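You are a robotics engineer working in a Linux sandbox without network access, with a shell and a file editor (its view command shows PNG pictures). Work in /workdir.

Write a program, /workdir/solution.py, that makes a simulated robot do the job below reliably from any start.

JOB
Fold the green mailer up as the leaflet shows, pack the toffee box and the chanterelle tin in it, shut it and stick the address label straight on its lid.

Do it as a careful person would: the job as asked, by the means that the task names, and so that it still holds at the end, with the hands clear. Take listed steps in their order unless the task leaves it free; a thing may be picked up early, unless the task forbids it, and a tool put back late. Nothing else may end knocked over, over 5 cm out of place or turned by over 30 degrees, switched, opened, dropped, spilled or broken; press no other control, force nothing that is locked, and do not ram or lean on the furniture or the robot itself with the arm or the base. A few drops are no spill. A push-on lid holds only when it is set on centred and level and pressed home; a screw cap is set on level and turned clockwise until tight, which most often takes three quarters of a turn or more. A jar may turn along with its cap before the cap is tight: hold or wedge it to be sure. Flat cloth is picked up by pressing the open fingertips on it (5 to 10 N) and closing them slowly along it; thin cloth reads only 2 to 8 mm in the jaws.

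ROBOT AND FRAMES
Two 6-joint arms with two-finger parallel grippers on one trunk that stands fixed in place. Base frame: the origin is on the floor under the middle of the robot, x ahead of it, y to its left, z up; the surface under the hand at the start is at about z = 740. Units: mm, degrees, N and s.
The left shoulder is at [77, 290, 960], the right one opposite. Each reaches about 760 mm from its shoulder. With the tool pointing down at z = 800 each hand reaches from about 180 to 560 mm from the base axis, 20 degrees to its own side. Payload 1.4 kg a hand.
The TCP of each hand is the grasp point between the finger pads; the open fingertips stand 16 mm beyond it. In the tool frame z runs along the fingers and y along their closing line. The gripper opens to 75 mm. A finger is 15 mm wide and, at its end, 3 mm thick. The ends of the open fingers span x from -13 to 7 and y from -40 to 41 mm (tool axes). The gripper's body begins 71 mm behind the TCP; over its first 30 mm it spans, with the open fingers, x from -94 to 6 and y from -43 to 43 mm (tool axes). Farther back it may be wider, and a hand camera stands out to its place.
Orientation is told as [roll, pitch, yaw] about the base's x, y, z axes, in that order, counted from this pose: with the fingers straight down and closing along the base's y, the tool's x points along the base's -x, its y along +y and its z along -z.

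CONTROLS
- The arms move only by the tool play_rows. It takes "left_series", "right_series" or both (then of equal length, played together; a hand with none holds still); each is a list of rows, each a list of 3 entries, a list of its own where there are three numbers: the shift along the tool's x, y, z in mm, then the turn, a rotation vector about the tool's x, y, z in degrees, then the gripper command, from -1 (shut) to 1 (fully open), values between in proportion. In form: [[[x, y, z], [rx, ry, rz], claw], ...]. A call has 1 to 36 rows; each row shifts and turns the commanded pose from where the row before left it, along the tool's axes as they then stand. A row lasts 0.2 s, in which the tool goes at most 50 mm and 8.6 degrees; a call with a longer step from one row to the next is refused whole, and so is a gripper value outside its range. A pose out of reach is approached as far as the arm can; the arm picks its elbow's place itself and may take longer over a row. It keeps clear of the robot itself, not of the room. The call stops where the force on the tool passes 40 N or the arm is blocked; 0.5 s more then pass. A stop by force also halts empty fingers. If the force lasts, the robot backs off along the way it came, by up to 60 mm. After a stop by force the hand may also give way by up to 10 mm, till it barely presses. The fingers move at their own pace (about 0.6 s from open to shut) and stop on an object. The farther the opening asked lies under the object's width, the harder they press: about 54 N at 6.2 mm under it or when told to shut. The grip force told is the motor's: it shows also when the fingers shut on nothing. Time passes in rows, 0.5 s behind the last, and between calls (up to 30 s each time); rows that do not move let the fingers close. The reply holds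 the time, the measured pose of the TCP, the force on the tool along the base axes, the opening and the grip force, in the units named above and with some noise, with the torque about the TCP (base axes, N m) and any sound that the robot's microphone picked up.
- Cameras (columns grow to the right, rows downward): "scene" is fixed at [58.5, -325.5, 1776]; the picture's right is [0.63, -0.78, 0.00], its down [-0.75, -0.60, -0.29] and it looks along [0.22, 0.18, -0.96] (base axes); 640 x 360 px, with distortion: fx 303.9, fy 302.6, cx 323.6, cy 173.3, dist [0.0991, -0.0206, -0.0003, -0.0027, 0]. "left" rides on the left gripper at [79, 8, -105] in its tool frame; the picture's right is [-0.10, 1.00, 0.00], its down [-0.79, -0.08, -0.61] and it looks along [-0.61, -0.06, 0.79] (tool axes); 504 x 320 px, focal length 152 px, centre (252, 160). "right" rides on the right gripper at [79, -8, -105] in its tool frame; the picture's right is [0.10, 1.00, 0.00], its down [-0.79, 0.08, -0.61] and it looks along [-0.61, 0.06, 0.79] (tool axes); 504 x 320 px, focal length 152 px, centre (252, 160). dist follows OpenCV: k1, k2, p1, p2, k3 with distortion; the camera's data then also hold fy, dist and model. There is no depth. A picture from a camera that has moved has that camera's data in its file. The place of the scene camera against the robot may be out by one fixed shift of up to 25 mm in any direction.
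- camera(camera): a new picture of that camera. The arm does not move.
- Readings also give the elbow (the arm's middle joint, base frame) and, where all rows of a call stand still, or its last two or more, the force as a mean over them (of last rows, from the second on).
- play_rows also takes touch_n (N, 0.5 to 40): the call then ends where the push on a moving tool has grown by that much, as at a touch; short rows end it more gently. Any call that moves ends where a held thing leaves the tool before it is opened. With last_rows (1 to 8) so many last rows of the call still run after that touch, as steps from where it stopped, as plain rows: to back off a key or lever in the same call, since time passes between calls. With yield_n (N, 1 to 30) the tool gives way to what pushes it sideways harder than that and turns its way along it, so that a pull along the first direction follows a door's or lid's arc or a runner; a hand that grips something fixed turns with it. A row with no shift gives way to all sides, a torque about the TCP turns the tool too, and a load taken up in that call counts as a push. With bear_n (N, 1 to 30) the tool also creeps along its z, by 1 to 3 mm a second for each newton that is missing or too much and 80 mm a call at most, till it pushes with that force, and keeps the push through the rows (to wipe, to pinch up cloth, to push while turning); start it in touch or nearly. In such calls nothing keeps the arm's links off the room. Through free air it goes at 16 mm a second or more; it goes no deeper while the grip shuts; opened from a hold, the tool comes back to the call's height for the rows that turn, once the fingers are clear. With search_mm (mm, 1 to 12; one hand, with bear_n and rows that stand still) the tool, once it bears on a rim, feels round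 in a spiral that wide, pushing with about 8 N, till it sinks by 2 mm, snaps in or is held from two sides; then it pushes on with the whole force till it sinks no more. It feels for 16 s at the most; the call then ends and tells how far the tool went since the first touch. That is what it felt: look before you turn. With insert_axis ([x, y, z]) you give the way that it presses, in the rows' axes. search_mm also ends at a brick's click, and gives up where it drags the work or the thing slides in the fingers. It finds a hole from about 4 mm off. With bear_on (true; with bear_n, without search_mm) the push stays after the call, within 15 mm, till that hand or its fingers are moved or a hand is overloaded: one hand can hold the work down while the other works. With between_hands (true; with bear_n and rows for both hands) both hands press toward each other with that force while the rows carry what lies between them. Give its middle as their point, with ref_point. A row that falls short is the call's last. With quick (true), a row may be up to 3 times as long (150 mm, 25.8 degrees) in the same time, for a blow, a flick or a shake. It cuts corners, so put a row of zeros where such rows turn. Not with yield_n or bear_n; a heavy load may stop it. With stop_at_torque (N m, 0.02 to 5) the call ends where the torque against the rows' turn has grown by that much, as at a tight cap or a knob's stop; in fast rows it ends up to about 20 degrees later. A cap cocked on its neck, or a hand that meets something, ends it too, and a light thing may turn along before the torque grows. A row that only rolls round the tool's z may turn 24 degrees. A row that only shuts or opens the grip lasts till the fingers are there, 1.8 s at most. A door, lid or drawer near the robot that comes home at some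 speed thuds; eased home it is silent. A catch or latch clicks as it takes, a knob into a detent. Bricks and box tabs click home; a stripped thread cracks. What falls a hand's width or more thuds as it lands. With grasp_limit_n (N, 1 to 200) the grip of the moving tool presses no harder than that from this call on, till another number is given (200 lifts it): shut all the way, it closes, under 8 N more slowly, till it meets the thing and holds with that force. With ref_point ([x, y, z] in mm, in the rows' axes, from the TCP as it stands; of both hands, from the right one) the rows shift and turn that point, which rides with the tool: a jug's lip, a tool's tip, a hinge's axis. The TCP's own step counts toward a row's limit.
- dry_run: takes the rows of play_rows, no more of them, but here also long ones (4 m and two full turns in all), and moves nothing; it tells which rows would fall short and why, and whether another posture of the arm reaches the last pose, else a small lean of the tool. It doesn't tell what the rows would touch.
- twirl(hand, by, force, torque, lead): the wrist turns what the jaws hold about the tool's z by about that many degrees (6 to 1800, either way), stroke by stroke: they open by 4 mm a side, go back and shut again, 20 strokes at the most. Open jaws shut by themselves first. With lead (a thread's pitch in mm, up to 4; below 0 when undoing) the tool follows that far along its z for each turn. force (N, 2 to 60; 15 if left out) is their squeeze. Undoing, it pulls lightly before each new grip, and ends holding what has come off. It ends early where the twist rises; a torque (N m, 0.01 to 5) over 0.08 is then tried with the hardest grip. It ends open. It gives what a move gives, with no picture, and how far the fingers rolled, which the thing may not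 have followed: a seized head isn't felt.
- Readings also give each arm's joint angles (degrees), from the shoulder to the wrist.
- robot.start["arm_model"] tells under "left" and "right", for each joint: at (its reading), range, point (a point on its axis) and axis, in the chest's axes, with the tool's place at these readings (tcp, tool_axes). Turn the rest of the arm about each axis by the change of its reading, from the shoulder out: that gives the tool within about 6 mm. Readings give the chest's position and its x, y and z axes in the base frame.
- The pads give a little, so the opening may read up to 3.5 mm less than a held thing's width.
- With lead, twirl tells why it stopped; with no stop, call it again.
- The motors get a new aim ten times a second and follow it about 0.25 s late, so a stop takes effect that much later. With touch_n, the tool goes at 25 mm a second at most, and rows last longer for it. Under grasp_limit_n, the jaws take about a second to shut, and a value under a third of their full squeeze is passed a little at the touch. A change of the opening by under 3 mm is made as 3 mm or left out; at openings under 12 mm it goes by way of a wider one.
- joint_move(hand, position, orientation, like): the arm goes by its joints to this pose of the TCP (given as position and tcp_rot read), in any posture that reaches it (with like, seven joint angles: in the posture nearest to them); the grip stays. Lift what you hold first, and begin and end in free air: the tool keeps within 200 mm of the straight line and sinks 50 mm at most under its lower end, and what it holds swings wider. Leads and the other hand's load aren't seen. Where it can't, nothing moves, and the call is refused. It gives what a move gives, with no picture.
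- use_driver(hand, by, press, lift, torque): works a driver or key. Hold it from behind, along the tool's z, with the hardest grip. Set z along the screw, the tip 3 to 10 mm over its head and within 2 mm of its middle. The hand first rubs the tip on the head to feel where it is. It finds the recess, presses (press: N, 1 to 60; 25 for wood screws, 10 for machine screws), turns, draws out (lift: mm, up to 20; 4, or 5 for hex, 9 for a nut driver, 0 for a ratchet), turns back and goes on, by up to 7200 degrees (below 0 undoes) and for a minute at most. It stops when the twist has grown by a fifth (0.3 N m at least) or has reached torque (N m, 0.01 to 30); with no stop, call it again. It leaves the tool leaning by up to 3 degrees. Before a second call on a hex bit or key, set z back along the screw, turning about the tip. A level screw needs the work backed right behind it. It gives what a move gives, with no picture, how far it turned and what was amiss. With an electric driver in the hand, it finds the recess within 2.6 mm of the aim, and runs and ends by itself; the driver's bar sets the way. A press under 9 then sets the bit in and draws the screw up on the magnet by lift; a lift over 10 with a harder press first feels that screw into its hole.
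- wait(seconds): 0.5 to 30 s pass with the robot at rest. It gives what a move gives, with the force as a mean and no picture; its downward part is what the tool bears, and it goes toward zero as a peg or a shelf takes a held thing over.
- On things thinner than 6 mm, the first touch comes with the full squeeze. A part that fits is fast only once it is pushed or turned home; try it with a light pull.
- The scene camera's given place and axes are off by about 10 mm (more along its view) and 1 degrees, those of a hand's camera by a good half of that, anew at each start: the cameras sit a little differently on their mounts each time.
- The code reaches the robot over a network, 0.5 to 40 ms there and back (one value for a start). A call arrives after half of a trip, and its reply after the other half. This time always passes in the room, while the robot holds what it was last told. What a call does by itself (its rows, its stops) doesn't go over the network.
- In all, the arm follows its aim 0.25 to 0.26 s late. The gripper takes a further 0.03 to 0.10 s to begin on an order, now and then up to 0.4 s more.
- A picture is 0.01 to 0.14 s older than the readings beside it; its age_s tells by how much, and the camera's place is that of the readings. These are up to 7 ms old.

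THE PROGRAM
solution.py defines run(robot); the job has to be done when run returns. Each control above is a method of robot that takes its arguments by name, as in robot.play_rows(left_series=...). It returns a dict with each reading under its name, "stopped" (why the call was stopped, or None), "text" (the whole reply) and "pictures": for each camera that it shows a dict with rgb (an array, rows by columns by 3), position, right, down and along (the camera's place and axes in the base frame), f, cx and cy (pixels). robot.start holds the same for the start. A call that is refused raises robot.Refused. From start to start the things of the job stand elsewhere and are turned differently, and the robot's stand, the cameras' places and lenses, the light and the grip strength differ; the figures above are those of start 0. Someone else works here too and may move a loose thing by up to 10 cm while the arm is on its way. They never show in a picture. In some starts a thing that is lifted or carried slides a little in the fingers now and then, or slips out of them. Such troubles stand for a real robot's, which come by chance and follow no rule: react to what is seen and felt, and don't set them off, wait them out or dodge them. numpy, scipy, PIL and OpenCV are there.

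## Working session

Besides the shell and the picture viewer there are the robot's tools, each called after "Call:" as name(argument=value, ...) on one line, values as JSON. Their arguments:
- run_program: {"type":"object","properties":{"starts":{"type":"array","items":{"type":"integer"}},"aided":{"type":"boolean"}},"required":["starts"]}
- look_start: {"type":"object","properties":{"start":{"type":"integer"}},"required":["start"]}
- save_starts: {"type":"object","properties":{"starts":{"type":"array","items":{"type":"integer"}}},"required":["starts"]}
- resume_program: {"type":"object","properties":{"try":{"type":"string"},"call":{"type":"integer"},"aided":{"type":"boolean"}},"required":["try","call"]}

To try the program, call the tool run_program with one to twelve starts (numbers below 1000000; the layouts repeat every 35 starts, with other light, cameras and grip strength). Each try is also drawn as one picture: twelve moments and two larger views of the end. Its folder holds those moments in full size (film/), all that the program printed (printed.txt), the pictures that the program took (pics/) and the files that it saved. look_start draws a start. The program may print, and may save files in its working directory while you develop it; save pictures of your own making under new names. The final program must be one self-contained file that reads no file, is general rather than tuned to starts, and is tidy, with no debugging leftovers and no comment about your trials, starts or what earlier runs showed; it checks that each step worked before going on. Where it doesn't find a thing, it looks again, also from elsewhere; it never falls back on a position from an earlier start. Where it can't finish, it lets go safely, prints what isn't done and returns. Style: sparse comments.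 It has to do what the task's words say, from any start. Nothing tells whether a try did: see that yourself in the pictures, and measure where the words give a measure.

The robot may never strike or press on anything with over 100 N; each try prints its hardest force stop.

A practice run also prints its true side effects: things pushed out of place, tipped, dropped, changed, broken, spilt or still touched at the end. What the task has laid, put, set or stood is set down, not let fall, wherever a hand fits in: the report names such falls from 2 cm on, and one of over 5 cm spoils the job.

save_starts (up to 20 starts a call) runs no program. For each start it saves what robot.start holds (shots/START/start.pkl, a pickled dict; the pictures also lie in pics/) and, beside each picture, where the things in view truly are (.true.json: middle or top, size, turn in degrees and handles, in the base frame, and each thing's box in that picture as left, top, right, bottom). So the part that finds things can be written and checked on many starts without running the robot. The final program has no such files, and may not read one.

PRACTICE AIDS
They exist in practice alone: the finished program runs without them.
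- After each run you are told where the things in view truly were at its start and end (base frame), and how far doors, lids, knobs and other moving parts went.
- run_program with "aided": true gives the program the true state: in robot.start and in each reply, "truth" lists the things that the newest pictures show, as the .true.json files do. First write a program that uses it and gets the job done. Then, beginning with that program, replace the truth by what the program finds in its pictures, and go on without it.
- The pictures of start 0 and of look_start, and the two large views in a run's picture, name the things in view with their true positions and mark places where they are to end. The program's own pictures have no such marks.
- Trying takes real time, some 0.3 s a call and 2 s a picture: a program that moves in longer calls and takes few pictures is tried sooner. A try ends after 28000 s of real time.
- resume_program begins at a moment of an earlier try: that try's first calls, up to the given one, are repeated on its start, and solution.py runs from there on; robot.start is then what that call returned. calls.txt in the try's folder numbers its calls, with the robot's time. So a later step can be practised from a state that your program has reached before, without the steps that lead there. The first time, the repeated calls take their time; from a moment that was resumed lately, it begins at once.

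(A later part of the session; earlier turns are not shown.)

```bash
cd /workdir && cat src/c_moves.py src/d_plan.py
```

```text
# --------------------------------------------------------------- the moves
# Told for the left hand, in the mailer's frame unless another is given.

LEFT, RIGHT = 1, -1
LOCAL = Frame(np.zeros(3), np.eye(3))
SIDEWAYS = LOCAL.sub((0, 30, 0), Z, -90)


class Stroke:
    """One piece of handwork: through the air to hover, then enter, work and leave."""

    def __init__(self, side, hover, enter, work=(), leave=(), frame=LOCAL, step=12):
        self.side, self.step = side, step
        self.hover, self.enter, self.work, self.leave = (frame.put(p, side) for p in (hover, enter, work, leave))
        self.poses = self.hover + self.enter + self.work + self.leave


def level(y, z, lean, push=0, down=0, pitch=0):
    return pose((0, y, z), pitch, lean, force=(0, -push, -down))


def behind(hinge, angle, radius, lean, force=0, pitch=0):
    """The finger behind a wall that stands at this angle, pushing it on."""
    return level(hinge + radius * cos(angle) + 4 * sin(angle), radius * sin(angle) - 4 * cos(angle), lean,
                 force * sin(angle), -force * cos(angle), pitch)


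def hold_down(side, y, lean):
    return Stroke(side, [level(y, 70, lean)], [level(y, 25, lean)],
                  [level(y, 8, lean), level(y, 3, lean, 0, 5), level(y, 3, lean, 0, 12), level(y, 3, lean, 2, 22)],
                  [level(y, 3, lean), level(y + 5, 85, lean)], SIDEWAYS, 8)


def nudge(side, hinge, length):
    """Lifts a flat flap by friction on its edge, so that it keeps a gap for a finger."""
    def lifting(angle, push):
        return level(hinge + 2 + length * cos(angle), 2 + length * sin(angle), min(-12, -2 - angle), push)

    edge = hinge + length
    return Stroke(side, [level(edge + 19, 60, -5)],
                  [level(edge + out, z, -12, push, down)
                   for out, z, push, down in ((18, 25, 0, 0), (7, 4, 0, 0), (7, 0, 0, 5), (2, 0, 3, 5), (2, 0, 11, 5))],
                  [lifting(angle, 11) for angle in np.linspace(0, 27, 8)[1:]],
                  [lifting(18, 6.6), lifting(9, 3.3), lifting(4, 0), level(edge + 18, 15, -12)], SIDEWAYS)


FRONT_HOLD, FRONT_NUDGE = hold_down(LEFT, 18, 45), nudge(RIGHT, HALF_DEPTH, WALL)
FRONT_RAISE = Stroke(
    RIGHT, [level(135, 40, 35)], [level(135, 15, 35), level(124.5, 2, 35), level(112.5, 2, 35)],
    [behind(HALF_DEPTH, angle, 52, 35, 4) for angle in (20, 40, 60, 80, 100, 120, 135, 146)],
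    [behind(HALF_DEPTH, *spec) for spec in ((120, 52, 35, 2), (95, 52, 35), (70, 55, 35))] + [level(106, 95, 20)],
    SIDEWAYS, 15)
TUCK_HOLD, TUCK_NUDGE = hold_down(RIGHT, -170, 45), nudge(LEFT, TUCK_HINGE, TUCK)
BACK_HOLD = hold_down(RIGHT, 12, 15)
BACK_RAISE = Stroke(
    LEFT, [level(297, 40, 35)], [level(297, 15, 35), level(286.5, 2, 35), level(270.5, 2, 35)],
    [behind(HALF_DEPTH, *spec) for spec in (
        (15, 210, 35, 1), (30, 205, 45, 1), (45, 200, 60, 1), (60, 185, 63, 1), (72, 130, 63, 2), (78, 80, 58, 3),
        (85, 46, 55, 5), (105, 44, 50, 7), (120, 44, 48, 9), (135, 44, 45, 11), (146, 44, 45, 13))],
    [behind(HALF_DEPTH, *spec) for spec in ((140, 46, 45, 6), (120, 48, 48, 3), (95, 48, 52), (70, 48, 58))]
    + [level(147, 35, 55), level(235, 60, 40), level(260, 130, 15)], SIDEWAYS, 15)


def pinch_front(side, lean):
    def at(x, z, gap, down=0):
        return pose((x, 45 + (z - 29) * sin(lean), z), 0, lean, 90, gap, (0, 0, -down))
    return Stroke(side, [at(-62, 95, 36)], [at(-60, 29, 36)], [at(-60, 29, 0), at(-HALF_DEPTH, 29, 0, 8)],
                  [at(-HALF_DEPTH, 29, 36), at(-60, 105, 36)], step=15)


LEFT_PINCH, RIGHT_PINCH = pinch_front(LEFT, 15), pinch_front(RIGHT, 40)


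def fold_ear(side, end, angle=0):
    """end: 1 for the back ear, -1 for the front one; angle: how it stands."""
    def at(angle, force=0, radius=38):
        return pose((end * (HALF_DEPTH - radius * sin(angle - 10)), 90 + radius * cos(angle - 10), 13),
                    np.interp(angle, [45, 120], [15, 30]) if end > 0 else 30, np.interp(angle, [-40, 20], [52, 45]),
                    force=(-end * force * cos(angle), -force * sin(angle), 0))

    first = min(angle, 0) - 22
    return Stroke(side, [at(first)._replace(p=vec(end * (82 - 0.6 * first), 175, 50))], [at(first - 3, 0, 70), at(first)],
                  [at(a, 2) for a in np.linspace(first + 15, 142, 12)],
                  [at(110, 1), at(90, 0, 42), at(70, 0, 52), at(90)._replace(p=vec(0, 150, 50))], step=15)


def slip_under(side):
    return Stroke(side, [level(245, 45, 35, pitch=10)], [level(238, 6, 35, pitch=10), level(207, 5, 35, pitch=10)])


def roll_wall(side):
    """Raises the outer wall, rolls the inner one over it with the open jaws and squeezes the two."""
    def rolling(angle, lean, gap):
        return pose((0, 89 - 42 * sin(angle) + 5 * cos(angle), WALL + 42 * cos(angle) + 5 * sin(angle)), 30, lean, 0, gap,
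                    (0, -3 * cos(angle), -3 * sin(angle)), finger=-1)

    return Stroke(
        side, [],
        [behind(HALF_WIDTH, angle, 105, lean, force, pitch) for angle, pitch, lean, force in (
            (15, 10, 35, 1), (30, 10, 40, 1), (45, 15, 50, 1), (60, 20, 50, 1), (75, 25, 45, 1), (90, 30, 35, 2))],
        [rolling(*spec) for spec in ((0, 35, 15), (5, 33, 30), (10, 30, 45), (15, 27, 60), (20, 24, 74), (30, 20, 74),
                                     (45, 15, 74), (60, 10, 74), (75, 5, 74), (90, 0, 74), (100, 0, 74))]
        + [pose((0, y, z), 30, gap=74, force=(0, 0, -3), finger=-1) for y, z in ((50, 45), (53, 32), (54, 20))]
        + [pose((0, 89.5, 20), 30, gap=40)],
        [pose((0, 89.5, 20), 30, gap=40), pose((-10, 89.5, 85), 25, gap=40)], step=8)


def press_ridge(side):
    def at(z, down=0):
        return pose((-10, 89.5, z), 25, force=(0, 0, -down))
    return Stroke(side, [at(90)], [at(LID_HEIGHT)], [at(LID_HEIGHT, 20)], [at(95)], step=5)


SIDE_HOLD = Stroke(LEFT, [pose((-10, 89.5, 90), 30, gap=45)], [pose((0, 89.5, 30), 30, gap=45)],
                   [pose((0, 89.5, 30), 30), pose((0, 89.5, 30), 30, -3, force=(0, 0, -6))],
                   [pose((0, 89.5, 30), 30, gap=45), pose((-10, 89.5, 95), 30, gap=45)], step=15)


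def pick_up(tilt, gap):
    """In a frame whose y runs along the thing."""
    def at(z, gap):
        return pose((0, 0, z), 0, tilt, 90, gap)
    return Stroke(LEFT, [at(95, gap)], [at(35, gap), at(8, gap)], [at(8, 0)], [at(110, 0)])


def lay_in(tilt, height, gap):
    def at(x, y, z, gap=0, down=0):
        return pose((x, y, z), 0, tilt, 90, gap, (0, 0, -down))
    return Stroke(LEFT, [at(-10, 220, 110)], [at(-5, 0, 95)], [at(0, 0, height + 20), at(0, 0, height + 8, down=2)],
                  [at(0, 0, height + 8, gap), at(0, 0, 100, gap)])


def lid_frame(angle):
    """z runs up the lid, x out of its top; angle 0 is upright, 90 shut."""
    return LOCAL.sub((HALF_DEPTH, 0, 62.5), Y, -angle)


LID_WORK = 15


def at_lid_side(x, y, z, gap=0, force=(0, 0, 0), finger=0):
    return pose((x, y, z), 0, 66, 90, gap, force, finger)


def grab_lid(angle):
    """Takes the lid by its side and swings it from this angle to where its flaps are folded."""
    lid = lid_frame(angle)
    swing = zip(np.linspace(angle, LID_WORK, 8), [0] + [2] * 6 + [8])
    return Stroke(RIGHT, lid.put([pose((10, 150, 60), 15, 60, 90, 70)]),
                  lid.put([pose((10, 110, 50), 8, 64, 90, 70), at_lid_side(8, 68, 42, 70), at_lid_side(0, 68, 42, 30),
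                           at_lid_side(0, 68, 42)]),
                  [lid_frame(a).put([at_lid_side(0, 68, 42, force=(0, 0, -down))])[0] for a, down in swing],
                  lid_frame(LID_WORK).put([at_lid_side(0, 68, 42, 40), at_lid_side(0, 165, 80, 40)]), step=15)


def curling(angle, radius, force):
    """Inner finger's place across and beyond a lid flap's hinge, its push, and the opening that clears the lid."""
    force *= np.interp(angle, [-10, 15, 100, 130], [0, 1, 1, 0.7])
    return (4 * cos(angle) - radius * sin(angle), radius * cos(angle) + 4 * sin(angle),
            -force * cos(angle), -force * sin(angle), 60 if angle <= 90 else min(60, radius * sin(angle) + 22))


def fold_tuck():
    def at(angle, radius=40, force=7.5):
        x, z, fx, fz, gap = curling(angle, radius, force)
        return pose((x, 20, LID_DEPTH + z), 5, 12, 90, gap, (fx, 0, fz), finger=-1)

    return Stroke(LEFT, [pose((30, 30, 180), 5, 12, 90, 60, finger=-1)], [at(angle) for angle in range(-30, 136, 15)],
                  [pose((-8, 20, 80), 5, 12, 90, 28), pose((-1.5, 20, 76), 5, 12, 90)],
                  [pose((-1.5, 20, 78), 5, 12, 90, 60), at(120, 40, 1), at(90, 40, 0), at(60, 50, 0),
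                   pose((-20, 60, 170), 5, 12, 90, 60, finger=-1)], lid_frame(LID_WORK), 10)


def fold_wing(side):
    def at(angle, radius, force):
        x, y, fx, fy, gap = curling(angle, radius, force)
        return at_lid_side(x, LID_HALF_WIDTH + y, 43, gap, (fx, fy, 0), finger=-1)

    return Stroke(side, [at_lid_side(40, 165, 70, 50, finger=-1)],
                  [at_lid_side(38, 118, 43, 50, finger=-1)]
                  + [at(angle, np.interp(angle, [70, 130], [38, 28]), 5) for angle in range(-15, 136, 15)],
                  [at_lid_side(-6, 60, 43, 24), at_lid_side(-1.5, 57, 43), at_lid_side(-1.5, 57, 43, force=(0, 0, -8))],
                  [at(150, 25, 0), at(120, 25, 0), at(90, 25, 0), pose((-25, 150, 70), 10, 60, 90, 50, finger=-1)],
                  lid_frame(LID_WORK), 10)


def steer_tuck():
    """A finger at the front wall that stops the box from sliding, then guides the tuck flap inside."""
    def at(*p):
        return Pose(vec(*p), turn(X, -40) @ pose(p, 36, 0, 90).R, 0, np.zeros(3))
    return Stroke(LEFT, [at(-95, 70, 100)], [at(-72, 5, 40), at(-60, 5, 35)],
                  [at(-68, 10, 55), at(-64, 20, 84), at(-47, 20, 82)], [at(-70, 35, 84), at(-100, 100, 120)], step=10)


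def push_lid(angle=-5):
    def at(angle, force):
        lid = lid_frame(angle)
        return pose(lid.world((7, 0, np.interp(angle, [20, 55, 70, 85], [85, 65, 65, 85]))), 0, 50, 15, 0, -force * lid.R[:, 0])
    return Stroke(RIGHT, [pose((100, 130, 170), 15, 45)], [at(min(angle, -3) - 12, 0)] + [at(a, 4) for a in (10, 30, 45, 57)],
                  [at(62, 4), at(67, 4)], [at(78, 3), at(85, 3), at(90, 3), at(90, 12)], step=10)


def peel(pitch, yaw):
    """In the label's frame: the near finger bends the tab up, the jaws take it and draw the label off."""
    def at(x, z, gap):
        return pose((TAB - LABEL_LENGTH / 2 + x, 0, z), pitch, 0, yaw, gap, finger=-np.sign(yaw))
    return Stroke(RIGHT, [at(-42, 70, 60)], [at(-38, -18, 60), at(-18, -18, 60)],
                  [at(-14, -8, 50), at(-10, 0, 35), at(-6, 5, 20), at(-4, 7, 10), at(-3, 7, 0)],
                  [at(-3, 20, 0), at(10, 50, 0), at(35, 85, 0), at(35, 130, 0)], step=5)


LABEL_PLACE = vec(0, -19, LID_HEIGHT)


def lay_label(yaw, far_edge=(0, 0, 97)):
    """far_edge: the middle of the label's far edge, in the tool's axes from the fingertip."""
    R = LOCAL.put([pose((0, 0, 0), 25, 0, yaw)], RIGHT)[0].R
    touch = (LABEL_PLACE + X * LABEL_LENGTH / 2 - R @ far_edge) * (1, -1, 1)

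    def at(x, z, gap=0):
        return pose((touch[0] + x, touch[1], LID_HEIGHT + z), 25, 0, yaw, gap)

    high = touch[2] - LID_HEIGHT
    return Stroke(RIGHT, [at(0, high + 30)], [at(0, high + 8), at(0, high - 3)],
                  [at(-10, 75), at(-24, 53), at(-36, 32), at(-44, 17)],
                  [at(-44, 17, 16), at(-58, 11, 16), at(-66, 9, 16), at(-90, 9, 16), at(-110, 70, 16)], step=4)


def on_lid(x, y, z, down=0):
    return pose((x, y, LID_HEIGHT + z), 0, 55, 90, force=(0, 0, -down))


BOX_HOLD = Stroke(LEFT, [on_lid(45, 130, 60)], [on_lid(45, 80, 10)], [on_lid(45, 80, 0, 15)], [on_lid(45, 80, 40)], step=8)


def wipe(y):
    return Stroke(LEFT, [on_lid(45, y, 40)], [on_lid(45, y, 5), on_lid(45, y, 0, 8)], [on_lid(-50, y, 0, 8)],
                  [on_lid(-50, y, 40)], step=10)


# ------------------------------------------------------- where to do the work

def both_sides(**angles):
    return {f"{hand} {name.replace('_', ' ')}": angle for name, angle in angles.items() for hand in ("left", "right")}


WALLS_UP = {"front": 83, "back": 80, "lid": -27, "tuck": 10}
EARS_IN = {**WALLS_UP, **both_sides(front_ear=85, back_ear=85)}
LOCKED = both_sides(outer=90, ridge=90, inner=90)
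TRAY = {**EARS_IN, **LOCKED, "front": 90, "back": 89}
SHUT = {**TRAY, **both_sides(wing=90), "lid": 90, "tuck": 90}

Stage = namedtuple("Stage", "strokes folds headings carrier")
FACING = range(-45, 46, 5)
STAGES = {
    "walls": Stage([FRONT_HOLD, FRONT_NUDGE, FRONT_RAISE, TUCK_HOLD, TUCK_NUDGE, BACK_HOLD, BACK_RAISE, LEFT_PINCH],
                   {}, range(70, 111, 5), None),
    "right ears": Stage([fold_ear(RIGHT, 1), fold_ear(RIGHT, -1), RIGHT_PINCH], WALLS_UP, FACING, LEFT_PINCH),
    "left side": Stage([fold_ear(LEFT, 1), fold_ear(LEFT, -1), slip_under(LEFT), roll_wall(LEFT), SIDE_HOLD],
                       EARS_IN, FACING, RIGHT_PINCH),
    "right side": Stage([slip_under(RIGHT), roll_wall(RIGHT)],
                        {**TRAY, "right outer": 0, "right ridge": 0, "right inner": 0}, FACING, SIDE_HOLD),
    "packing": Stage([lay_in(15, 3, 60), grab_lid(-27)], TRAY, FACING, SIDE_HOLD),
    "flaps": Stage([fold_tuck(), fold_wing(LEFT), fold_wing(RIGHT)], {**TRAY, "lid": LID_WORK}, FACING, grab_lid(-27)),
    "shutting": Stage([steer_tuck(), push_lid()], SHUT, FACING, fold_wing(LEFT)),
}


def stage_moves(stage):
    held = [(stage.carrier.side, stage.carrier.work[-1:] + stage.carrier.leave)] if stage.carrier else []
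    return held + [(stroke.side, stroke.poses) for stroke in stage.strokes]


def placed(points, places):
    """Points of a frame on the table, for each of the frame's places (x, y, heading)."""
    return np.swapaxes(spins(places) @ points.T, 1, 2) + lifted(places[:, :2], TABLE)[:, None]


def spins(places):
    return Rotation.from_rotvec(places[:, 2:] * Z, degrees=True).as_matrix()


def box_distance(points, low, high):
    beyond = np.maximum(low - points, points - high)
    return norm(np.maximum(beyond, 0)) + np.minimum(beyond.max(-1), 0)


def thinned(points, cell=14):
    return points[np.unique(np.round(points / cell), axis=0, return_index=True)[1]]


class Site:
    """Rates places for the mailer by the arms' reach and by the room left to all that stands around."""

    def __init__(self, arms, label, edges, blank):
        self.arms, self.label, self.edges = arms, label, edges
        # The leaflet stands at the back of the table, somewhere beyond the blank.
        self.far = max(600, card_points(blank, {})[:, 0].max() + 20, 800 - self.inland(400 * X))

    def inland(self, points):
        return -(points[..., :2] @ self.edges[:, :2].T + self.edges[:, 2]).max(-1)

    def room(self, points, feeder=True):
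        rooms = [self.far - points[..., 0] + 0.25 * (points[..., 2] - TABLE), points[..., 0] - 70,
                 box_distance(points, (-200, -430, PLATFORM_BOTTOM), (PLATFORM_FRONT, 430, PLATFORM_TOP)) - 15]
        if feeder:
            local = self.label.local(points)
            rooms += [box_distance(local, (-35, -60, -200), (87, 60, 0)), box_distance(local, (-57, -38, -4), (0, 38, 4))]
        return np.min(rooms, axis=(0, -1))

    def reach(self, moves, places):
        margins = [self.arms[side].solve(placed(np.array([p.p for p in poses]), places),
                                         spins(places)[:, None] @ np.array([p.R for p in poses]))[1].min(1)
                   for side, poses in moves]
        return np.min(margins, axis=0)

    @staticmethod
    def cloud(moves, folds):
        points = np.vstack([card_points(LOCAL, folds)] + [gripper_points(poses) for _, poses in moves])
        return thinned(points[(points[:, 2] < 125) | (points[:, 0] > 100)])

    def rate(self, moves, folds, places):
        score = 2 * np.minimum(self.reach(moves, places), 10) + np.minimum(self.inland(places) - 85, 0) / 2
        cloud = self.cloud(moves, folds)
        for part in np.array_split(np.arange(len(places)), len(places) // 100 + 1):
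            score[part] += np.minimum(self.room(placed(cloud, places[part])), 20)
        return score

    def choose(self, stage, previous=None):
        moves = stage_moves(stage)
        places = grid(np.arange(350, 500, 12.0), np.arange(-200, 261, 15.0), stage.headings)
        liking = -np.abs(places - (385, -100, np.median(stage.headings))) @ (0.015, 0.012, 0.06)
        shortlist = np.argsort(-2 * np.minimum(self.reach(moves, places), 10) - liking)[:2500]
        places, score = places[shortlist], self.rate(moves, stage.folds, places[shortlist]) + liking[shortlist]
        if stage.carrier:
            best = np.argsort(-score)[:150]
            places, carry = places[best], [(stage.carrier.side, stage.carrier.work[-1:])]
            way = [self.rate(carry, stage.folds, previous + (places - previous) * t) for t in (0.2, 0.4, 0.6, 0.8)]
            score = score[best] + np.min(way, axis=0) - 0.02 * norm(places - previous)
        return places[score.argmax()]

    def route(self, start, goal, folds, goods=()):
        """Places from start to goal, turning about the blank's middle where there is room."""
        def middles(places, sign):
            return places + sign * (spins(places) @ (45 * X))

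        rim, best = card_points(LOCAL, folds)[::2], (np.inf, None)
        spin = wrap(goal[2] - start[2])
        first, last = middles(np.array([start, goal]), 1)
        for heading in start[2] + spin, start[2] + spin - np.copysign(360, spin):
            end = vec(*last[:2], heading)
            vias = [[vec(x, y, start[2]), vec(x, y, heading)] for x, y in grid(range(320, 481, 15), range(-150, 281, 20))]
            for via in [[], *vias]:
                path = interpolated([first, *via, end])
                points = placed(rim, middles(path, -1))
                rooms = np.min([self.room(points)] + [norm(points - good.origin).min(1) - 55 for good in goods], axis=0)
                cost = (20 * max(0, min(18, rooms[0], rooms[-1]) - rooms.min()) + np.maximum(18 - rooms, 0).mean()
                        + len(path) + 0.3 * points[..., 1].max() + np.maximum(150 - self.inland(path), 0).mean() / 2)
                best = min(best, (cost, middles(path, -1)), key=lambda option: option[0])
        return best[1]
```

```bash
cd /workdir && cat src/e_bench.py
```

```text
# ------------------------------------------------ looking and getting about

SURVEY = [pose(*spec, gap=OPEN) for spec in (
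    ((300, 140, 220), 0, 0, 0), ((290, 300, 190), -5, 0, 0), ((420, 360, 170), 0, 0, -30),
    ((470, 300, 160), 10, -15, 45), ((480, 230, 140), 25, 10, 100), ((420, 280, 130), 0, 48, 88),
    ((330, 220, 130), 5, 40, 20), ((420, 130, 140), 40, 10, 10), ((330, 170, 150), 0, 0, 45))]
WATCH = [((-70, 210, 170), 0, 10, 60), ((-110, 150, 210), 0, 0, 20), ((0, 250, 150), 0, 25, 85)]
FEEDER = block(np.linspace(-57, 87, 9), np.linspace(-60, 60, 7), [0, -25, -50])
NOTCH_PAIRS = [{side: (vec(*a, 0) * (1, s, 1), vec(*way, 0) * (1, s, 1)),
                -side: (vec(-60.5, -144 * s, 0), vec(-0.7, -0.7 * s, 0))}
               for a, way in (((60.5, 144), (0.7, 0.7)), ((221, 86), (0.55, 0.83))) for s in (1, -1) for side in (LEFT, RIGHT)]


def near(place, other, mm, deg):
    return norm(place[:2] - other[:2]) < mm and abs(wrap(place[2] - other[2])) < deg


def good_points(name, frame):
    length, width, height = GOODS[name]
    return frame.world(block(np.linspace(-0.5, 0.5, 7) * length, np.linspace(-0.5, 0.5, 4) * width, [height]))


class Bench:
    """Knows where things are and moves the hands among them."""

    def __init__(self, robot):
        self.hands = Hands(robot)
        self.arms = {arm.side: arm for arm in self.hands.arms}
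        self.mailer = self.label = self.site = None
        self.folds, self.goods = {}, {}
        self.holds = {}  # side: the stroke by which that hand holds the mailer
        self.loads = {}  # side: the poses that would put back what that hand carries

    def tour(self, poses):
        views = []
        for p in poses:
            self.hands.travel({arm: BASE.put([p], arm.side) for arm in self.hands.arms})
            views += [View(self.hands, arm) for arm in self.hands.arms]
        return views

    def look(self, scans):
        """Measures the mailer from where the hands are. scans: folds that may stand anywhere in a range."""
        views = [View(self.hands, arm) for side, arm in self.arms.items() if side not in self.holds]
        place = self.mailer.place
        for _ in range(2):
            place, folds, count, share = fit_card(views, place, self.folds)
            for name, angles in scans.items():
                folds[name] = scan_fold(views, Frame.on_table(*place), {name: 0, **folds}, name, angles)
            if scans:
                place, folds, count, share = fit_card(views, place, folds)
            if count > 20 and share > 0.5:
                self.mailer, self.folds = Frame.on_table(*place), folds
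                return True
            place = find_card(views, self.folds, self.mailer.place)
        return False

    def locate(self, **scans):
        """Looks, and if need be looks again from elsewhere; False if the hands had to move for that."""
        scans = {name.replace("_", " "): angles for name, angles in scans.items()}
        if self.look(scans):
            return True
        for spot in WATCH:
            for side in set(self.arms) - set(self.holds):
                self.stand_by(side, spot)
            if self.look(scans):
                return False
        raise Setback("the mailer is not to be seen as it should be")

    def obstacles(self, side):
        return np.vstack([gripper_points([self.arms[-side].now]), self.label.world(FEEDER),
                          card_points(self.mailer, self.folds), card_points(self.mailer, self.folds, rim=False),
                          *(good_points(*good) for good in self.goods.items())])

    def fly(self, side, goal):
        """Takes a hand through the air to a pose, by a way that passes everything."""
        arm, points = self.arms[side], self.obstacles(side)
        start = arm.now._replace(gap=arm.goal.gap)
        goal = goal._replace(gap=0) if side in self.loads else goal
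        below = 25 * (side in self.loads)

        def room(p):
            corners = gripper_points([p])
            return min(clearance(p, points), corners[:, 2].min() - TABLE, self.site.room(corners, feeder=False) + 10)

        def raised(p, height, back=0):
            p = shifted(p, -back * p.R[:, 2])
            return arm.eased([shifted(p, Z * max(0, TABLE + height - p.p[2]))])[0]

        aside = self.watch_pose(side, WATCH[0])._replace(gap=start.gap)
        ways = [[goal]] + [[raised(start, height, back), *via, raised(goal, height, back), goal]
                           for via in ([], [aside]) for back in (0, 70) for height in (110, 170, 260)]
        needed, rated = min(20 + below, room(start), room(goal)) - 4, []
        for way in ways:
            rated.append(min(map(room, arm.sweep([start, *way]))))
            if rated[-1] >= needed:
                break
        if arm.margin([goal]) < 0 or not self.hands.travel({arm: ways[np.argmax(rated)]}):
            raise Setback(f"the {arm.name} hand did not get to its place")

    def watch_pose(self, side, spot, beyond=20):
        (dx, dy, z), *angles = spot
        x, y, _ = self.mailer.origin
        at = np.clip(x + dx, 270, 430), max(side * y + dy, beyond), z
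        return self.arms[side].eased(BASE.put([pose(at, *angles, gap=OPEN)], side))[0]

    def stand_by(self, side, spot=WATCH[0]):
        self.fly(side, self.watch_pose(side, spot))

    def make_way(self, side, points):
        """Takes a hand aside if it is idle and near these points."""
        hand = gripper_points([self.arms[side].now])
        if side not in {*self.holds, *self.loads} and cKDTree(points[:, :2]).query(hand[:, :2])[0].min() < 55:
            self.fly(side, self.watch_pose(side, WATCH[0], max(20, (side * points[:, 1]).max() + 160)))

    def approach(self, stroke):
        """Hovers for a stroke till the mailer is seen from there where it was expected."""
        for _ in range(4):
            expected = self.mailer.place
            self.make_way(-stroke.side, gripper_points(self.mailer.put(stroke.poses)))
            self.fly(stroke.side, self.mailer.put(stroke.hover)[0])
            if self.locate() and near(self.mailer.place, expected, 20, 8):
                return
        raise Setback("the mailer does not stay in place")

    def play(self, stroke, *parts, frame=None):
        arm = self.arms[stroke.side]
        if not self.hands.go(arm, (frame or self.mailer).put(sum(parts, [])), stroke.step):
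            raise Setback(f"the {arm.name} hand was stopped")

    def perform(self, stroke, seconds):
        self.approach(stroke)
        self.play(stroke, stroke.hover, stroke.enter, stroke.work)
        self.hands.wait(seconds)
        self.play(stroke, stroke.leave)

    def hold(self, stroke, thickness=None):
        if self.holds.get(stroke.side) is stroke:
            return
        self.release(stroke.side)
        self.approach(stroke)
        self.play(stroke, stroke.hover, stroke.enter, stroke.work)
        self.holds[stroke.side] = stroke
        if thickness and not thickness[0] < self.arms[stroke.side].gap < thickness[1]:
            raise Setback("the jaws missed the card")

    def release(self, side):
        if side in self.holds:
            stroke = self.holds.pop(side)
            self.play(stroke, stroke.leave)

    def carry(self, side, place):
        """Slides the mailer over the table in the hand that pinches it."""
        if near(self.mailer.place, place, 8, 3):
            return
        held, start = self.holds[side].work[-1], self.mailer.place
        way = interpolated([start, vec(*place[:2], start[2] + wrap(place[2] - start[2]))], (15, 15, 5))
        poses = [Frame.on_table(*p).put([held._replace(force=-3 * Z)])[0] for p in way[1:]]
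        card = placed(card_points(LOCAL, self.folds), way).reshape(-1, 3)
        self.make_way(-side, np.vstack([gripper_points(poses), card[card[:, 2] > self.arms[-side].now.p[2] - 30]]))
        self.mailer = Frame.on_table(*place)
        if not self.hands.go(self.arms[side], poses + self.mailer.put([held])):
            self.mailer = Frame.on_table(*way[np.argmin(norm([p.p - self.arms[side].now.p for p in poses]))])
            raise Setback("the mailer could not be moved on")

    def in_notch(self, side, pair, leg, out=0, height=0, down=0):
        """A fingertip in one of two notches of the blank's outline, at each place of a leg."""
        (point, opening), other = pair[side], pair[-side][0]
        point = point + (opening * out if out else 6 * (other - point) / norm(other - point)) + Z * height
        poses = [pose(p, np.interp(p[0], [220, 320], [-25, 0]), force=(0, 0, -down)) for p in placed(point[None], leg)[:, 0]]
        return [self.arms[side].eased([p])[0] for p in poses]

    def notches(self, leg):
        """The best two opposite notches for this leg, and how well they will do."""
        def rate_way(side, way):
            inland = self.site.inland(np.array([p.p for p in way]))
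            lowest = np.minimum.accumulate(inland)
            climbs = ((lowest < 12) & (inland > lowest + 5) & (inland > -20)).any()  # it would catch on the table's edge
            return min(2 * self.arms[side].margin(way), self.site.room(gripper_points(way)), 15) - 30 * climbs

        def rate(pair):
            places = leg[np.linspace(0, len(leg) - 1, 5).astype(int)]
            ways = {side: self.in_notch(side, pair, leg[:1], 18) + self.in_notch(side, pair, places) for side in pair}
            apart = min(a.p[1] - b.p[1] for a, b in zip(ways[LEFT], ways[RIGHT]))
            return apart / 100 + min(apart - 160, *(rate_way(*way) for way in ways.items()))

        return max(((rate(pair), pair) for pair in NOTCH_PAIRS), key=lambda option: option[0])

    def drag(self, place):
        """Slides the flat blank between two fingertips, leg by leg."""
        def together(step, poses_of):
            if not self.hands.go_both({arm: poses_of(side) for side, arm in self.arms.items()}, step):
                raise Setback("the blank could not be moved")

        def tips(side, *how):
            return self.in_notch(side, pair, leg, *how)

        for _ in range(8):
            if near(self.mailer.place, place, 12, 4):
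                return
            route = self.site.route(self.mailer.place, place, self.folds, self.goods.values())
            spun = np.abs(route[:, 2] - route[0, 2])
            legs = [route[spun <= most] for most in (105, 90, 75, 60, 45, 30, 15)]
            options = [(*self.notches(leg), leg) for leg in {len(leg): leg for leg in legs}.values()]
            _, pair, leg = max(options, key=lambda option: min(option[0], 8) + abs(option[2][-1, 2] - route[0, 2]) / 20)
            for side in sorted(self.arms, key=lambda side: side * (self.arms[side].now.p - tips(side)[0].p)[1]):
                self.fly(side, tips(side, 18, 70)[0])
            if not (self.locate() and near(self.mailer.place, leg[0], 15, 6)):
                continue
            leg[0] += (*(self.mailer.place - leg[0])[:2], wrap(self.mailer.heading - leg[0, 2]))
            together(8, lambda side: [tips(side, 18, 12)[0], tips(side, 18, 0, 4)[0]])
            together(12, lambda side: tips(side, 0, 0, 4))
            lag = {side: np.clip(arm.goal.p - arm.now.p, -15, 15) * (1, 1, 0) for side, arm in self.arms.items()}
            together(8, lambda side: [shifted(self.arms[side].goal, lag[side])])
            together(12, lambda side: [tips(side, 6, 3)[-1], tips(side, 15, 12)[-1], tips(side, 18, 70)[-1]])
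            self.mailer = Frame.on_table(*leg[-1])
            self.locate()
        raise Setback("the blank does not get to its place")

    def withdraw(self):
        """Lets go of the mailer, puts back what is carried and takes both hands clear."""
        for side, arm in self.arms.items():
            if side in self.loads:
                continue
            here = arm.now._replace(gap=min(arm.gap + 25, OPEN) if arm.gap > 1 else 0)
            self.hands.go(arm, [here])
            self.hands.go(arm, arm.eased([shifted(here, 15 * Z - 60 * here.R[:, 2])]))
        self.holds = {}
        for side, poses in list(self.loads.items()):
            self.fly(side, poses[0])
            self.hands.go(self.arms[side], poses, 10)
            del self.loads[side]
        for side in self.arms:
            self.stand_by(side)
```

```bash
cd /workdir && cat src/f_job.py; cat dev/hooks.py; cat dev/ov.py
```

```text
# ----------------------------------------------------------------- the job

ATTEMPTS = 5
HAND = {LEFT: "left", RIGHT: "right"}
ONE_PLY, TWO_PLY = (0.8, 6), (4, 14)
SPOTS = lifted(grid(np.arange(180, 620, 15), np.arange(60, 780, 15)), TABLE)


def expect(condition, trouble):
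    if not condition:
        raise Setback(trouble)


class Job(Bench):
    def steps(self):
        return [("find the mailer, the goods and the label", self.survey),
                ("make room for folding", self.make_room),
                ("raise the front wall", self.raise_front),
                ("raise the back wall", self.raise_back),
                ("fold the right ears in", lambda: self.fold_ears(RIGHT)),
                ("fold the left ears in", lambda: self.fold_ears(LEFT)),
                ("fold the left side wall", lambda: self.fold_side(LEFT)),
                ("fold the right side wall", lambda: self.fold_side(RIGHT)),
                *((f"pack the {name}", lambda name=name: self.pack(name)) for name in GOODS),
                ("fold the lid's flaps", self.fold_flaps),
                ("shut the lid", self.shut),
                ("stick the label on", self.stick_label)]

    def attempt(self, step):
        for again in range(ATTEMPTS):
            try:
                if again and self.site:
                    self.withdraw()
                    self.locate()
                step()
                return True
            except Setback as trouble:
                print(f"Setback: {trouble}.")
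        return False

    def survey(self):
        views = self.tour(SURVEY)
        place, share = calibrate(self.hands.arms, views, find_card(views[:4], {}))
        expect(share > 0.7, "the flat mailer was not found")
        self.mailer = Frame.on_table(*place)
        self.label = find_label(views[1:8:2]) or find_label(views[1::2])
        self.goods = {name: find_good(views, name) for name in GOODS}
        expect(self.label and all(self.goods.values()), "the label or one of the goods was not found")
        site = Site(self.arms, self.label, table_edges(views), self.mailer)
        self.places, place = {}, None
        for name, stage in STAGES.items():
            self.places[name] = place = site.choose(stage, place)
        self.site = site

    # The goods

    def see_good(self, name):
        """Finds one of the goods anew with the left hand's camera."""
        arm = self.arms[LEFT]
        found = find_good([View(self.hands, arm)], name)
        for spot in [] if found else [self.above(self.goods[name].origin - 60 * X, 170), *BASE.put(SURVEY[1:5])]:
            self.fly(LEFT, spot)
            found = find_good([View(self.hands, arm)], name)
            if found:
                break
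        expect(found, f"the {name} is not to be seen")
        moved = norm(found.origin - self.goods[name].origin)
        self.goods[name] = found
        return moved < 20

    def above(self, point, height, down=0):
        return self.arms[LEFT].eased(BASE.put([pose((*point[:2], height), force=(0, 0, -down))]))[0]

    def grasp(self, name):
        """The frame and tilt to take one of the goods by, or None if it lies out of reach."""
        arm, box, options = self.arms[LEFT], Frame.on_table(*self.places["packing"]), []
        around = np.vstack([good_points(*good) for good in self.goods.items() if good[0] != name] + [BASE.origin])
        for frame in (self.goods[name].sub(deg=deg) for deg in (90, -90)):
            for tilt in range(0, 41, 5):
                poses = frame.put(pick_up(tilt, OPEN).poses)
                margin = min(arm.margin(poses + box.put(lay_in(tilt, 3, OPEN).poses)),
                             self.site.room(gripper_points(poses)), *(clearance(p, around) for p in poses))
                options.append((min(margin, 12) - abs(tilt - 15) / 20, frame, tilt))
        score, *best = max(options, key=lambda option: option[0])
        return best if score > 3 else None

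    def parking(self, name, busy):
        """The best spot to slide one of the goods to, and how bad it is."""
        here, spots = self.goods[name].origin, SPOTS[:, :2]
        others = [good_points(*good) for good in self.goods.items() if good[0] != name]
        in_way = cKDTree(np.vstack(others + [card_points(self.mailer, self.folds)])[:, :2])
        ways = here[:2] + (spots - here[:2]) * np.linspace(0, 1, 12)[:, None, None]
        passing = in_way.query(ways)[0]
        reach = norm(spots - self.arms[LEFT].base[:2])
        lack = [90 - busy.query(spots)[0], 5 * (60 - self.site.inland(spots)), 90 - passing[-1],
                (min(60, passing[0, 0]) - passing.min(0)) / 2, reach - 420, 250 - reach]
        cost = 10 * np.maximum(lack, 0).sum(0) + norm(spots - here[:2])
        return cost.min(), SPOTS[cost.argmin()]

    def slide(self, name, spot):
        arm, height = self.arms[LEFT], GOODS[name][2]
        self.make_way(RIGHT, gripper_points([self.above(p, height) for p in (self.goods[name].origin, spot)]))
        self.fly(LEFT, self.above(self.goods[name].origin, 95))
        if self.see_good(name):
            way = np.linspace(self.goods[name].origin, spot, 8)
            self.hands.go(arm, [self.above(way[0], height + 15), self.above(way[0], height, 7)], 8)
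            self.hands.go(arm, [self.above(p, height, 7) for p in way], 12)
            self.hands.go(arm, [self.above(spot, height + 10), self.above(spot, 110)])
            self.goods[name] = Frame(spot, self.goods[name].R)
            self.see_good(name)

    def arrange(self, points):
        """Slides the goods clear of these points and to where they can be taken."""
        busy = cKDTree(points[:, :2])
        for _ in range(6):
            moves = [(*self.parking(name, busy), name) for name, frame in self.goods.items()
                     if busy.query(good_points(name, frame)[:, :2])[0].min() < 18 or not self.grasp(name)]
            if not moves:
                return
            _, spot, name = min(moves, key=lambda move: move[0])
            if norm(spot - self.goods[name].origin) < 20:
                return
            self.slide(name, spot)

    def make_room(self):
        route = self.site.route(self.mailer.place, self.places["walls"], {})
        notches = [point + 25 * opening for pair in NOTCH_PAIRS for point, opening in pair.values()]
        points = [placed(np.vstack([card_points(LOCAL, {}), notches]), route).reshape(-1, 3)]
        for name in list(STAGES)[:5]:
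            cloud = self.site.cloud(stage_moves(STAGES[name]), STAGES[name].folds)
            points.append(placed(cloud[cloud[:, 2] < 35], self.places[name][None])[0])
        self.arrange(thinned(np.vstack(points)))

    def pack(self, name):
        arm, (length, width, _) = self.arms[LEFT], GOODS[name]
        height = 3 + sum(size[2] for other, size in GOODS.items() if other not in self.goods)
        if LEFT in self.holds or not near(self.mailer.place, self.places["packing"], 25, 8):
            self.take_to("packing", TWO_PLY)
            self.release(LEFT)
        for _ in range(4):
            if not self.grasp(name):
                self.arrange(card_points(self.mailer, self.folds))
            expect(self.grasp(name), f"the {name} is out of reach")
            frame, tilt = self.grasp(name)
            hover = frame.put(pick_up(tilt, OPEN).hover)
            self.make_way(RIGHT, gripper_points(hover))
            self.fly(LEFT, hover[0])
            if self.see_good(name) and self.grasp(name) and abs(wrap(self.grasp(name)[0].heading - frame.heading)) < 25:
                break
        frame, pick, lay = self.grasp(name)[0], pick_up(tilt, OPEN), lay_in(tilt, height, width + 10)
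        self.play(pick, pick.hover, pick.enter, frame=frame)
        self.hands.grip(arm, 0, grasp_limit_n=20)
        self.hands.wait(1)
        expect(abs(arm.gap - width + 1.5) < 5, f"the jaws missed the {name}")
        self.loads[LEFT] = frame.put(pick.leave + pick.work + pick.enter[::-1] + pick.hover)
        lying = self.goods.pop(name)
        try:
            self.play(pick, pick.leave, frame=frame)
            self.approach(lay)
            expect(arm.gap > width - 8, f"the {name} slipped out")
            self.play(lay, lay.hover, lay.enter, lay.work)
        except Setback:
            self.goods[name] = lying
            raise
        del self.loads[LEFT]
        self.hands.grip(arm, width + 10, grasp_limit_n=200)
        self.play(lay, lay.leave)

    # The mailer

    def take_to(self, stage, thickness):
        carrier = STAGES[stage].carrier
        self.release(-carrier.side)
        self.hold(carrier, thickness)
        self.carry(carrier.side, self.places[stage])

    def lift_flap(self, stroke):
        """Nudges a flap till the fingertip stays on its edge all the way up."""
        arm = self.arms[stroke.side]
        for _ in range(4):
            self.approach(stroke)
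            self.play(stroke, stroke.hover, stroke.enter, stroke.work)
            if abs(self.mailer.local(arm.now.p)[0]) > abs(stroke.work[-1].p[0]) - 7:
                self.hands.wait(3)
                return self.play(stroke, stroke.leave)
            self.play(stroke, stroke.hover)

    def raise_front(self):
        self.drag(self.places["walls"])
        self.hold(FRONT_HOLD)
        self.folds.setdefault("front", 0)
        if self.folds["front"] < 6:
            self.lift_flap(FRONT_NUDGE)
            self.folds["front"] = 8
        self.perform(FRONT_RAISE, 8)
        self.folds["front"] = WALLS_UP["front"]
        self.release(LEFT)
        self.stand_by(LEFT)
        self.locate(front=range(0, 121, 8))
        expect(self.folds["front"] > 70, "the front wall did not stay up")

    def raise_back(self):
        if not near(self.mailer.place, self.places["walls"], 25, 8):
            self.hold(LEFT_PINCH, ONE_PLY)
            self.carry(LEFT, self.places["walls"])
            self.release(LEFT)
        self.hold(TUCK_HOLD)
        self.lift_flap(TUCK_NUDGE)
        self.folds["tuck"] = 8
        self.hold(BACK_HOLD)
        self.perform(BACK_RAISE, 10)
        self.folds.update(back=WALLS_UP["back"], lid=WALLS_UP["lid"])
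        self.release(RIGHT)
        self.stand_by(RIGHT)
        self.locate(back=range(0, 121, 8), lid=range(-60, 30, 8))
        expect(self.folds["back"] > 65, "the back wall did not stay up")

    def fold_ears(self, side):
        self.take_to("right ears" if side == RIGHT else "left side", ONE_PLY)
        for end, name in ((1, f"{HAND[side]} back ear"), (-1, f"{HAND[side]} front ear")):
            self.folds.setdefault(name, 0)
            for _ in range(3):
                if self.folds[name] < 60:
                    self.perform(fold_ear(side, end, self.folds[name]), 6)
                    self.folds[name] = EARS_IN[name]
                    self.locate(**{name: range(-50, 121, 10)})
            expect(self.folds[name] > 60, f"the {name} did not stay in")

    def fold_side(self, side):
        self.take_to(f"{HAND[side]} side", ONE_PLY if side == LEFT else TWO_PLY)
        arm, holder = self.arms[side], self.arms[-side]
        under, roll, ridge = slip_under(side), roll_wall(side), press_ridge(side)
        self.approach(under)
        held, edge = holder.goal, self.mailer.world((0, -side * HALF_WIDTH, 0))
        tip = turn(self.mailer.R[:, 0], side * 5)
        self.hands.go(holder, [Pose(edge + tip @ (held.p - edge), tip @ held.R, 0, 2 * Z)], 5)
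        self.play(under, under.hover, under.enter)
        self.hands.go(holder, [held], 5)
        self.hands.heard = ""
        self.play(roll, roll.enter, roll.work)
        for gap in (24, 18, 14, 0):
            self.hands.grip(arm, gap)
        self.hands.wait(1)
        self.hands.go(holder, [held], 5)
        self.play(roll, roll.leave)
        self.folds.update({name: TRAY[name] for name in TRAY if name.startswith((HAND[side], "front", "back"))})
        self.play(ridge, ridge.poses)
        expect("click" in self.hands.heard, "the wall's tabs did not click home")

    @property
    def lid_angle(self):
        return self.folds["back"] - 90 + self.folds["lid"]

    def fold_flaps(self):
        self.stand_by(LEFT)
        self.locate(lid=range(-60, 30, 8))
        self.hold(grab_lid(self.lid_angle), ONE_PLY)
        self.folds["lid"] = LID_WORK
        self.carry(RIGHT, self.places["flaps"])
        self.perform(fold_tuck(), 6)
        self.folds["tuck"] = 100
        for side in LEFT, RIGHT:
            self.hold(fold_wing(side))
            self.folds[f"{HAND[side]} wing"] = 170
            self.hands.wait(3)
        self.release(RIGHT)
        self.folds["right wing"] = 100
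        self.carry(LEFT, self.places["shutting"])
        self.release(LEFT)
        self.folds.update({"left wing": 100, "lid": -5})
        self.stand_by(LEFT)
        self.locate(lid=range(-60, 30, 8), tuck=range(0, 150, 10), left_wing=range(0, 150, 10), right_wing=range(0, 150, 10))

    def shut(self):
        steer, push = steer_tuck(), push_lid(self.lid_angle)
        self.approach(steer)
        self.fly(RIGHT, self.mailer.put(push.hover)[0])
        self.play(steer, steer.hover, steer.enter)
        self.play(push, push.hover, push.enter)
        self.play(steer, steer.work)
        self.play(push, push.work)
        self.play(steer, steer.leave)
        self.play(push, push.leave)
        self.hands.wait(3)
        self.play(push, [shifted(push.leave[-1], 60 * Z, force=0 * Z)])
        self.folds = dict(SHUT)
        self.stand_by(RIGHT)
        self.locate(lid=range(-20, 95, 6))
        expect(self.lid_angle > 82, "the lid did not stay shut")

    # The label

    def stick_label(self):
        pass


def run(robot):
    job = Job(robot)
    steps = job.steps()
    while steps and job.attempt(steps[0][1]):
        steps.pop(0)
    if job.site:
        job.attempt(job.withdraw)
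    print("Not done: " + "; ".join(what for what, _ in steps) + "." if steps else "Done.")
import pickle,glob,time,os
np.set_printoptions(precision=1,suppress=True,linewidth=170)
class Rec:
    def __init__(s,robot,n=0):
        s.r=robot; s.n=n; s.Refused=robot.Refused; s.log=[]; s.truth={}
        s.start=dict(robot.start); s.note(s.start)
        if 'arm_model' not in s.start: s.start['arm_model']=pickle.load(open('/workdir/shots/10/start.pkl','rb'))['arm_model']
    def note(s,r):
        s.last=r
        s.seen={t['name'].replace('green mailer ',''):t for t in r.get('truth',[])}; s.truth.update(s.seen)
    def __getattr__(s,name):
        if name.startswith('__'): raise AttributeError(name)
        def call(**kw):
            r=getattr(s.r,name)(**kw); s.n+=1; s.note(r)
            s.log.append((name,kw,r))
            extra=[l for l in r['text'].split('\n') if l and not l.startswith(('clock','left_','right_','chest','left joints','right joints','stops so far'))]
            if extra and name!='camera': print('  >',s.n,[e[:160] for e in extra])
            return r
        return call
    def save(s): pickle.dump((s.start,s.log),open('rec.pk','wb'))
class Replay:
    Refused=RuntimeError
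    def __init__(s,run):
        s.start,s.log=pickle.load(open(run+'/rec.pk','rb')); s.i=0
    def __getattr__(s,name):
        def call(**kw):
            n,k,r=s.log[s.i]; s.i+=1; assert n==name,(n,name,s.i); return r
        return call
# overlay: python3 dev/ov.py run staterun call [call..]  (calls as numbered in log.txt: the look ends at that call). Uses truth + gauge.
import sys,glob,pickle,os; sys.path.insert(0,'/workdir'); os.chdir('/tmp/mock')
exec(open('/workdir/dev/harness.py').read())
def rundir(x): return sorted(glob.glob('/workdir/runs/*'))[-1] if x=='last' else glob.glob(f'/workdir/runs/{x}*')[0]
def load(run,call):
    """views and the Bench state saved at the look that ended at this call"""
    L=pickle.load(open(f'{rundir(run)}/look{call}.pk','rb')); V=[]
    for arm,q,rgb,hid,tab,f,c in L['views']:
        v=View.__new__(View); v.arm,v.joints,v.rgb,v.hidden,v.table,v.focal,v.centre=arm,q,rgb.astype(np.float32)+.5,hid,tab,f,c
        v.red=v.rgb[...,0]; v.size=vec(*v.red.shape[::-1]); v.locate(); v.log=np.log((v.rgb+6)/(tab+6)); v.green=v.log[...,1]-v.log[...,0]
        v.card=np.where(v.green>.33,1.,np.where(v.red>.35*tab[0],-1.,0.)); v.card[hid&(v.card<0)]=0; V.append(v)
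    L['views']=V; return L
def _fa():
    def from_above(self, image, points):
        q = self.pixels(points).astype(np.float32)
        q[self.sample(self.hidden, q, 0) > 0] = -9
        return cv2.remap(image, q[..., 0], q[..., 1], cv2.INTER_LINEAR, borderValue=(np.nan,) * 3)

    View.from_above=from_above
_fa()
def draw(v,place,folds):
    im=np.clip(v.rgb*1.2,0,255).astype(np.uint8)[:,:,::-1].copy(); im[v.hidden]//=2; im=cv2.resize(im,None,fx=2,fy=2)
    fr=panel_frames(Frame.on_table(*place),folds); pts,n=v.silhouette(fr)
    for name,p in pts.items():
        for q in (v.pixels(fr[name].world(p))+.5)*2: cv2.circle(im,tuple(map(int,q)),1,(0,0,255),-1)
    return im

if sys.argv[0].endswith('ov.py'):
    ims=[]
    for c in sys.argv[2:]:
        L=load(sys.argv[1],c); ims+=[cv2.putText(draw(v,L['place'],L['folds']),c+v.arm.name,(5,30),0,1,(0,255,255),2) for v in L['views']]
    ims+=[ims[0]*0]*(len(ims)%2); cv2.imwrite('/tmp/a.png',cv2.resize(np.vstack([np.hstack(ims[i:i+2]) for i in range(0,len(ims),2)]),None,fx=.55,fy=.55,interpolation=cv2.INTER_AREA))
```

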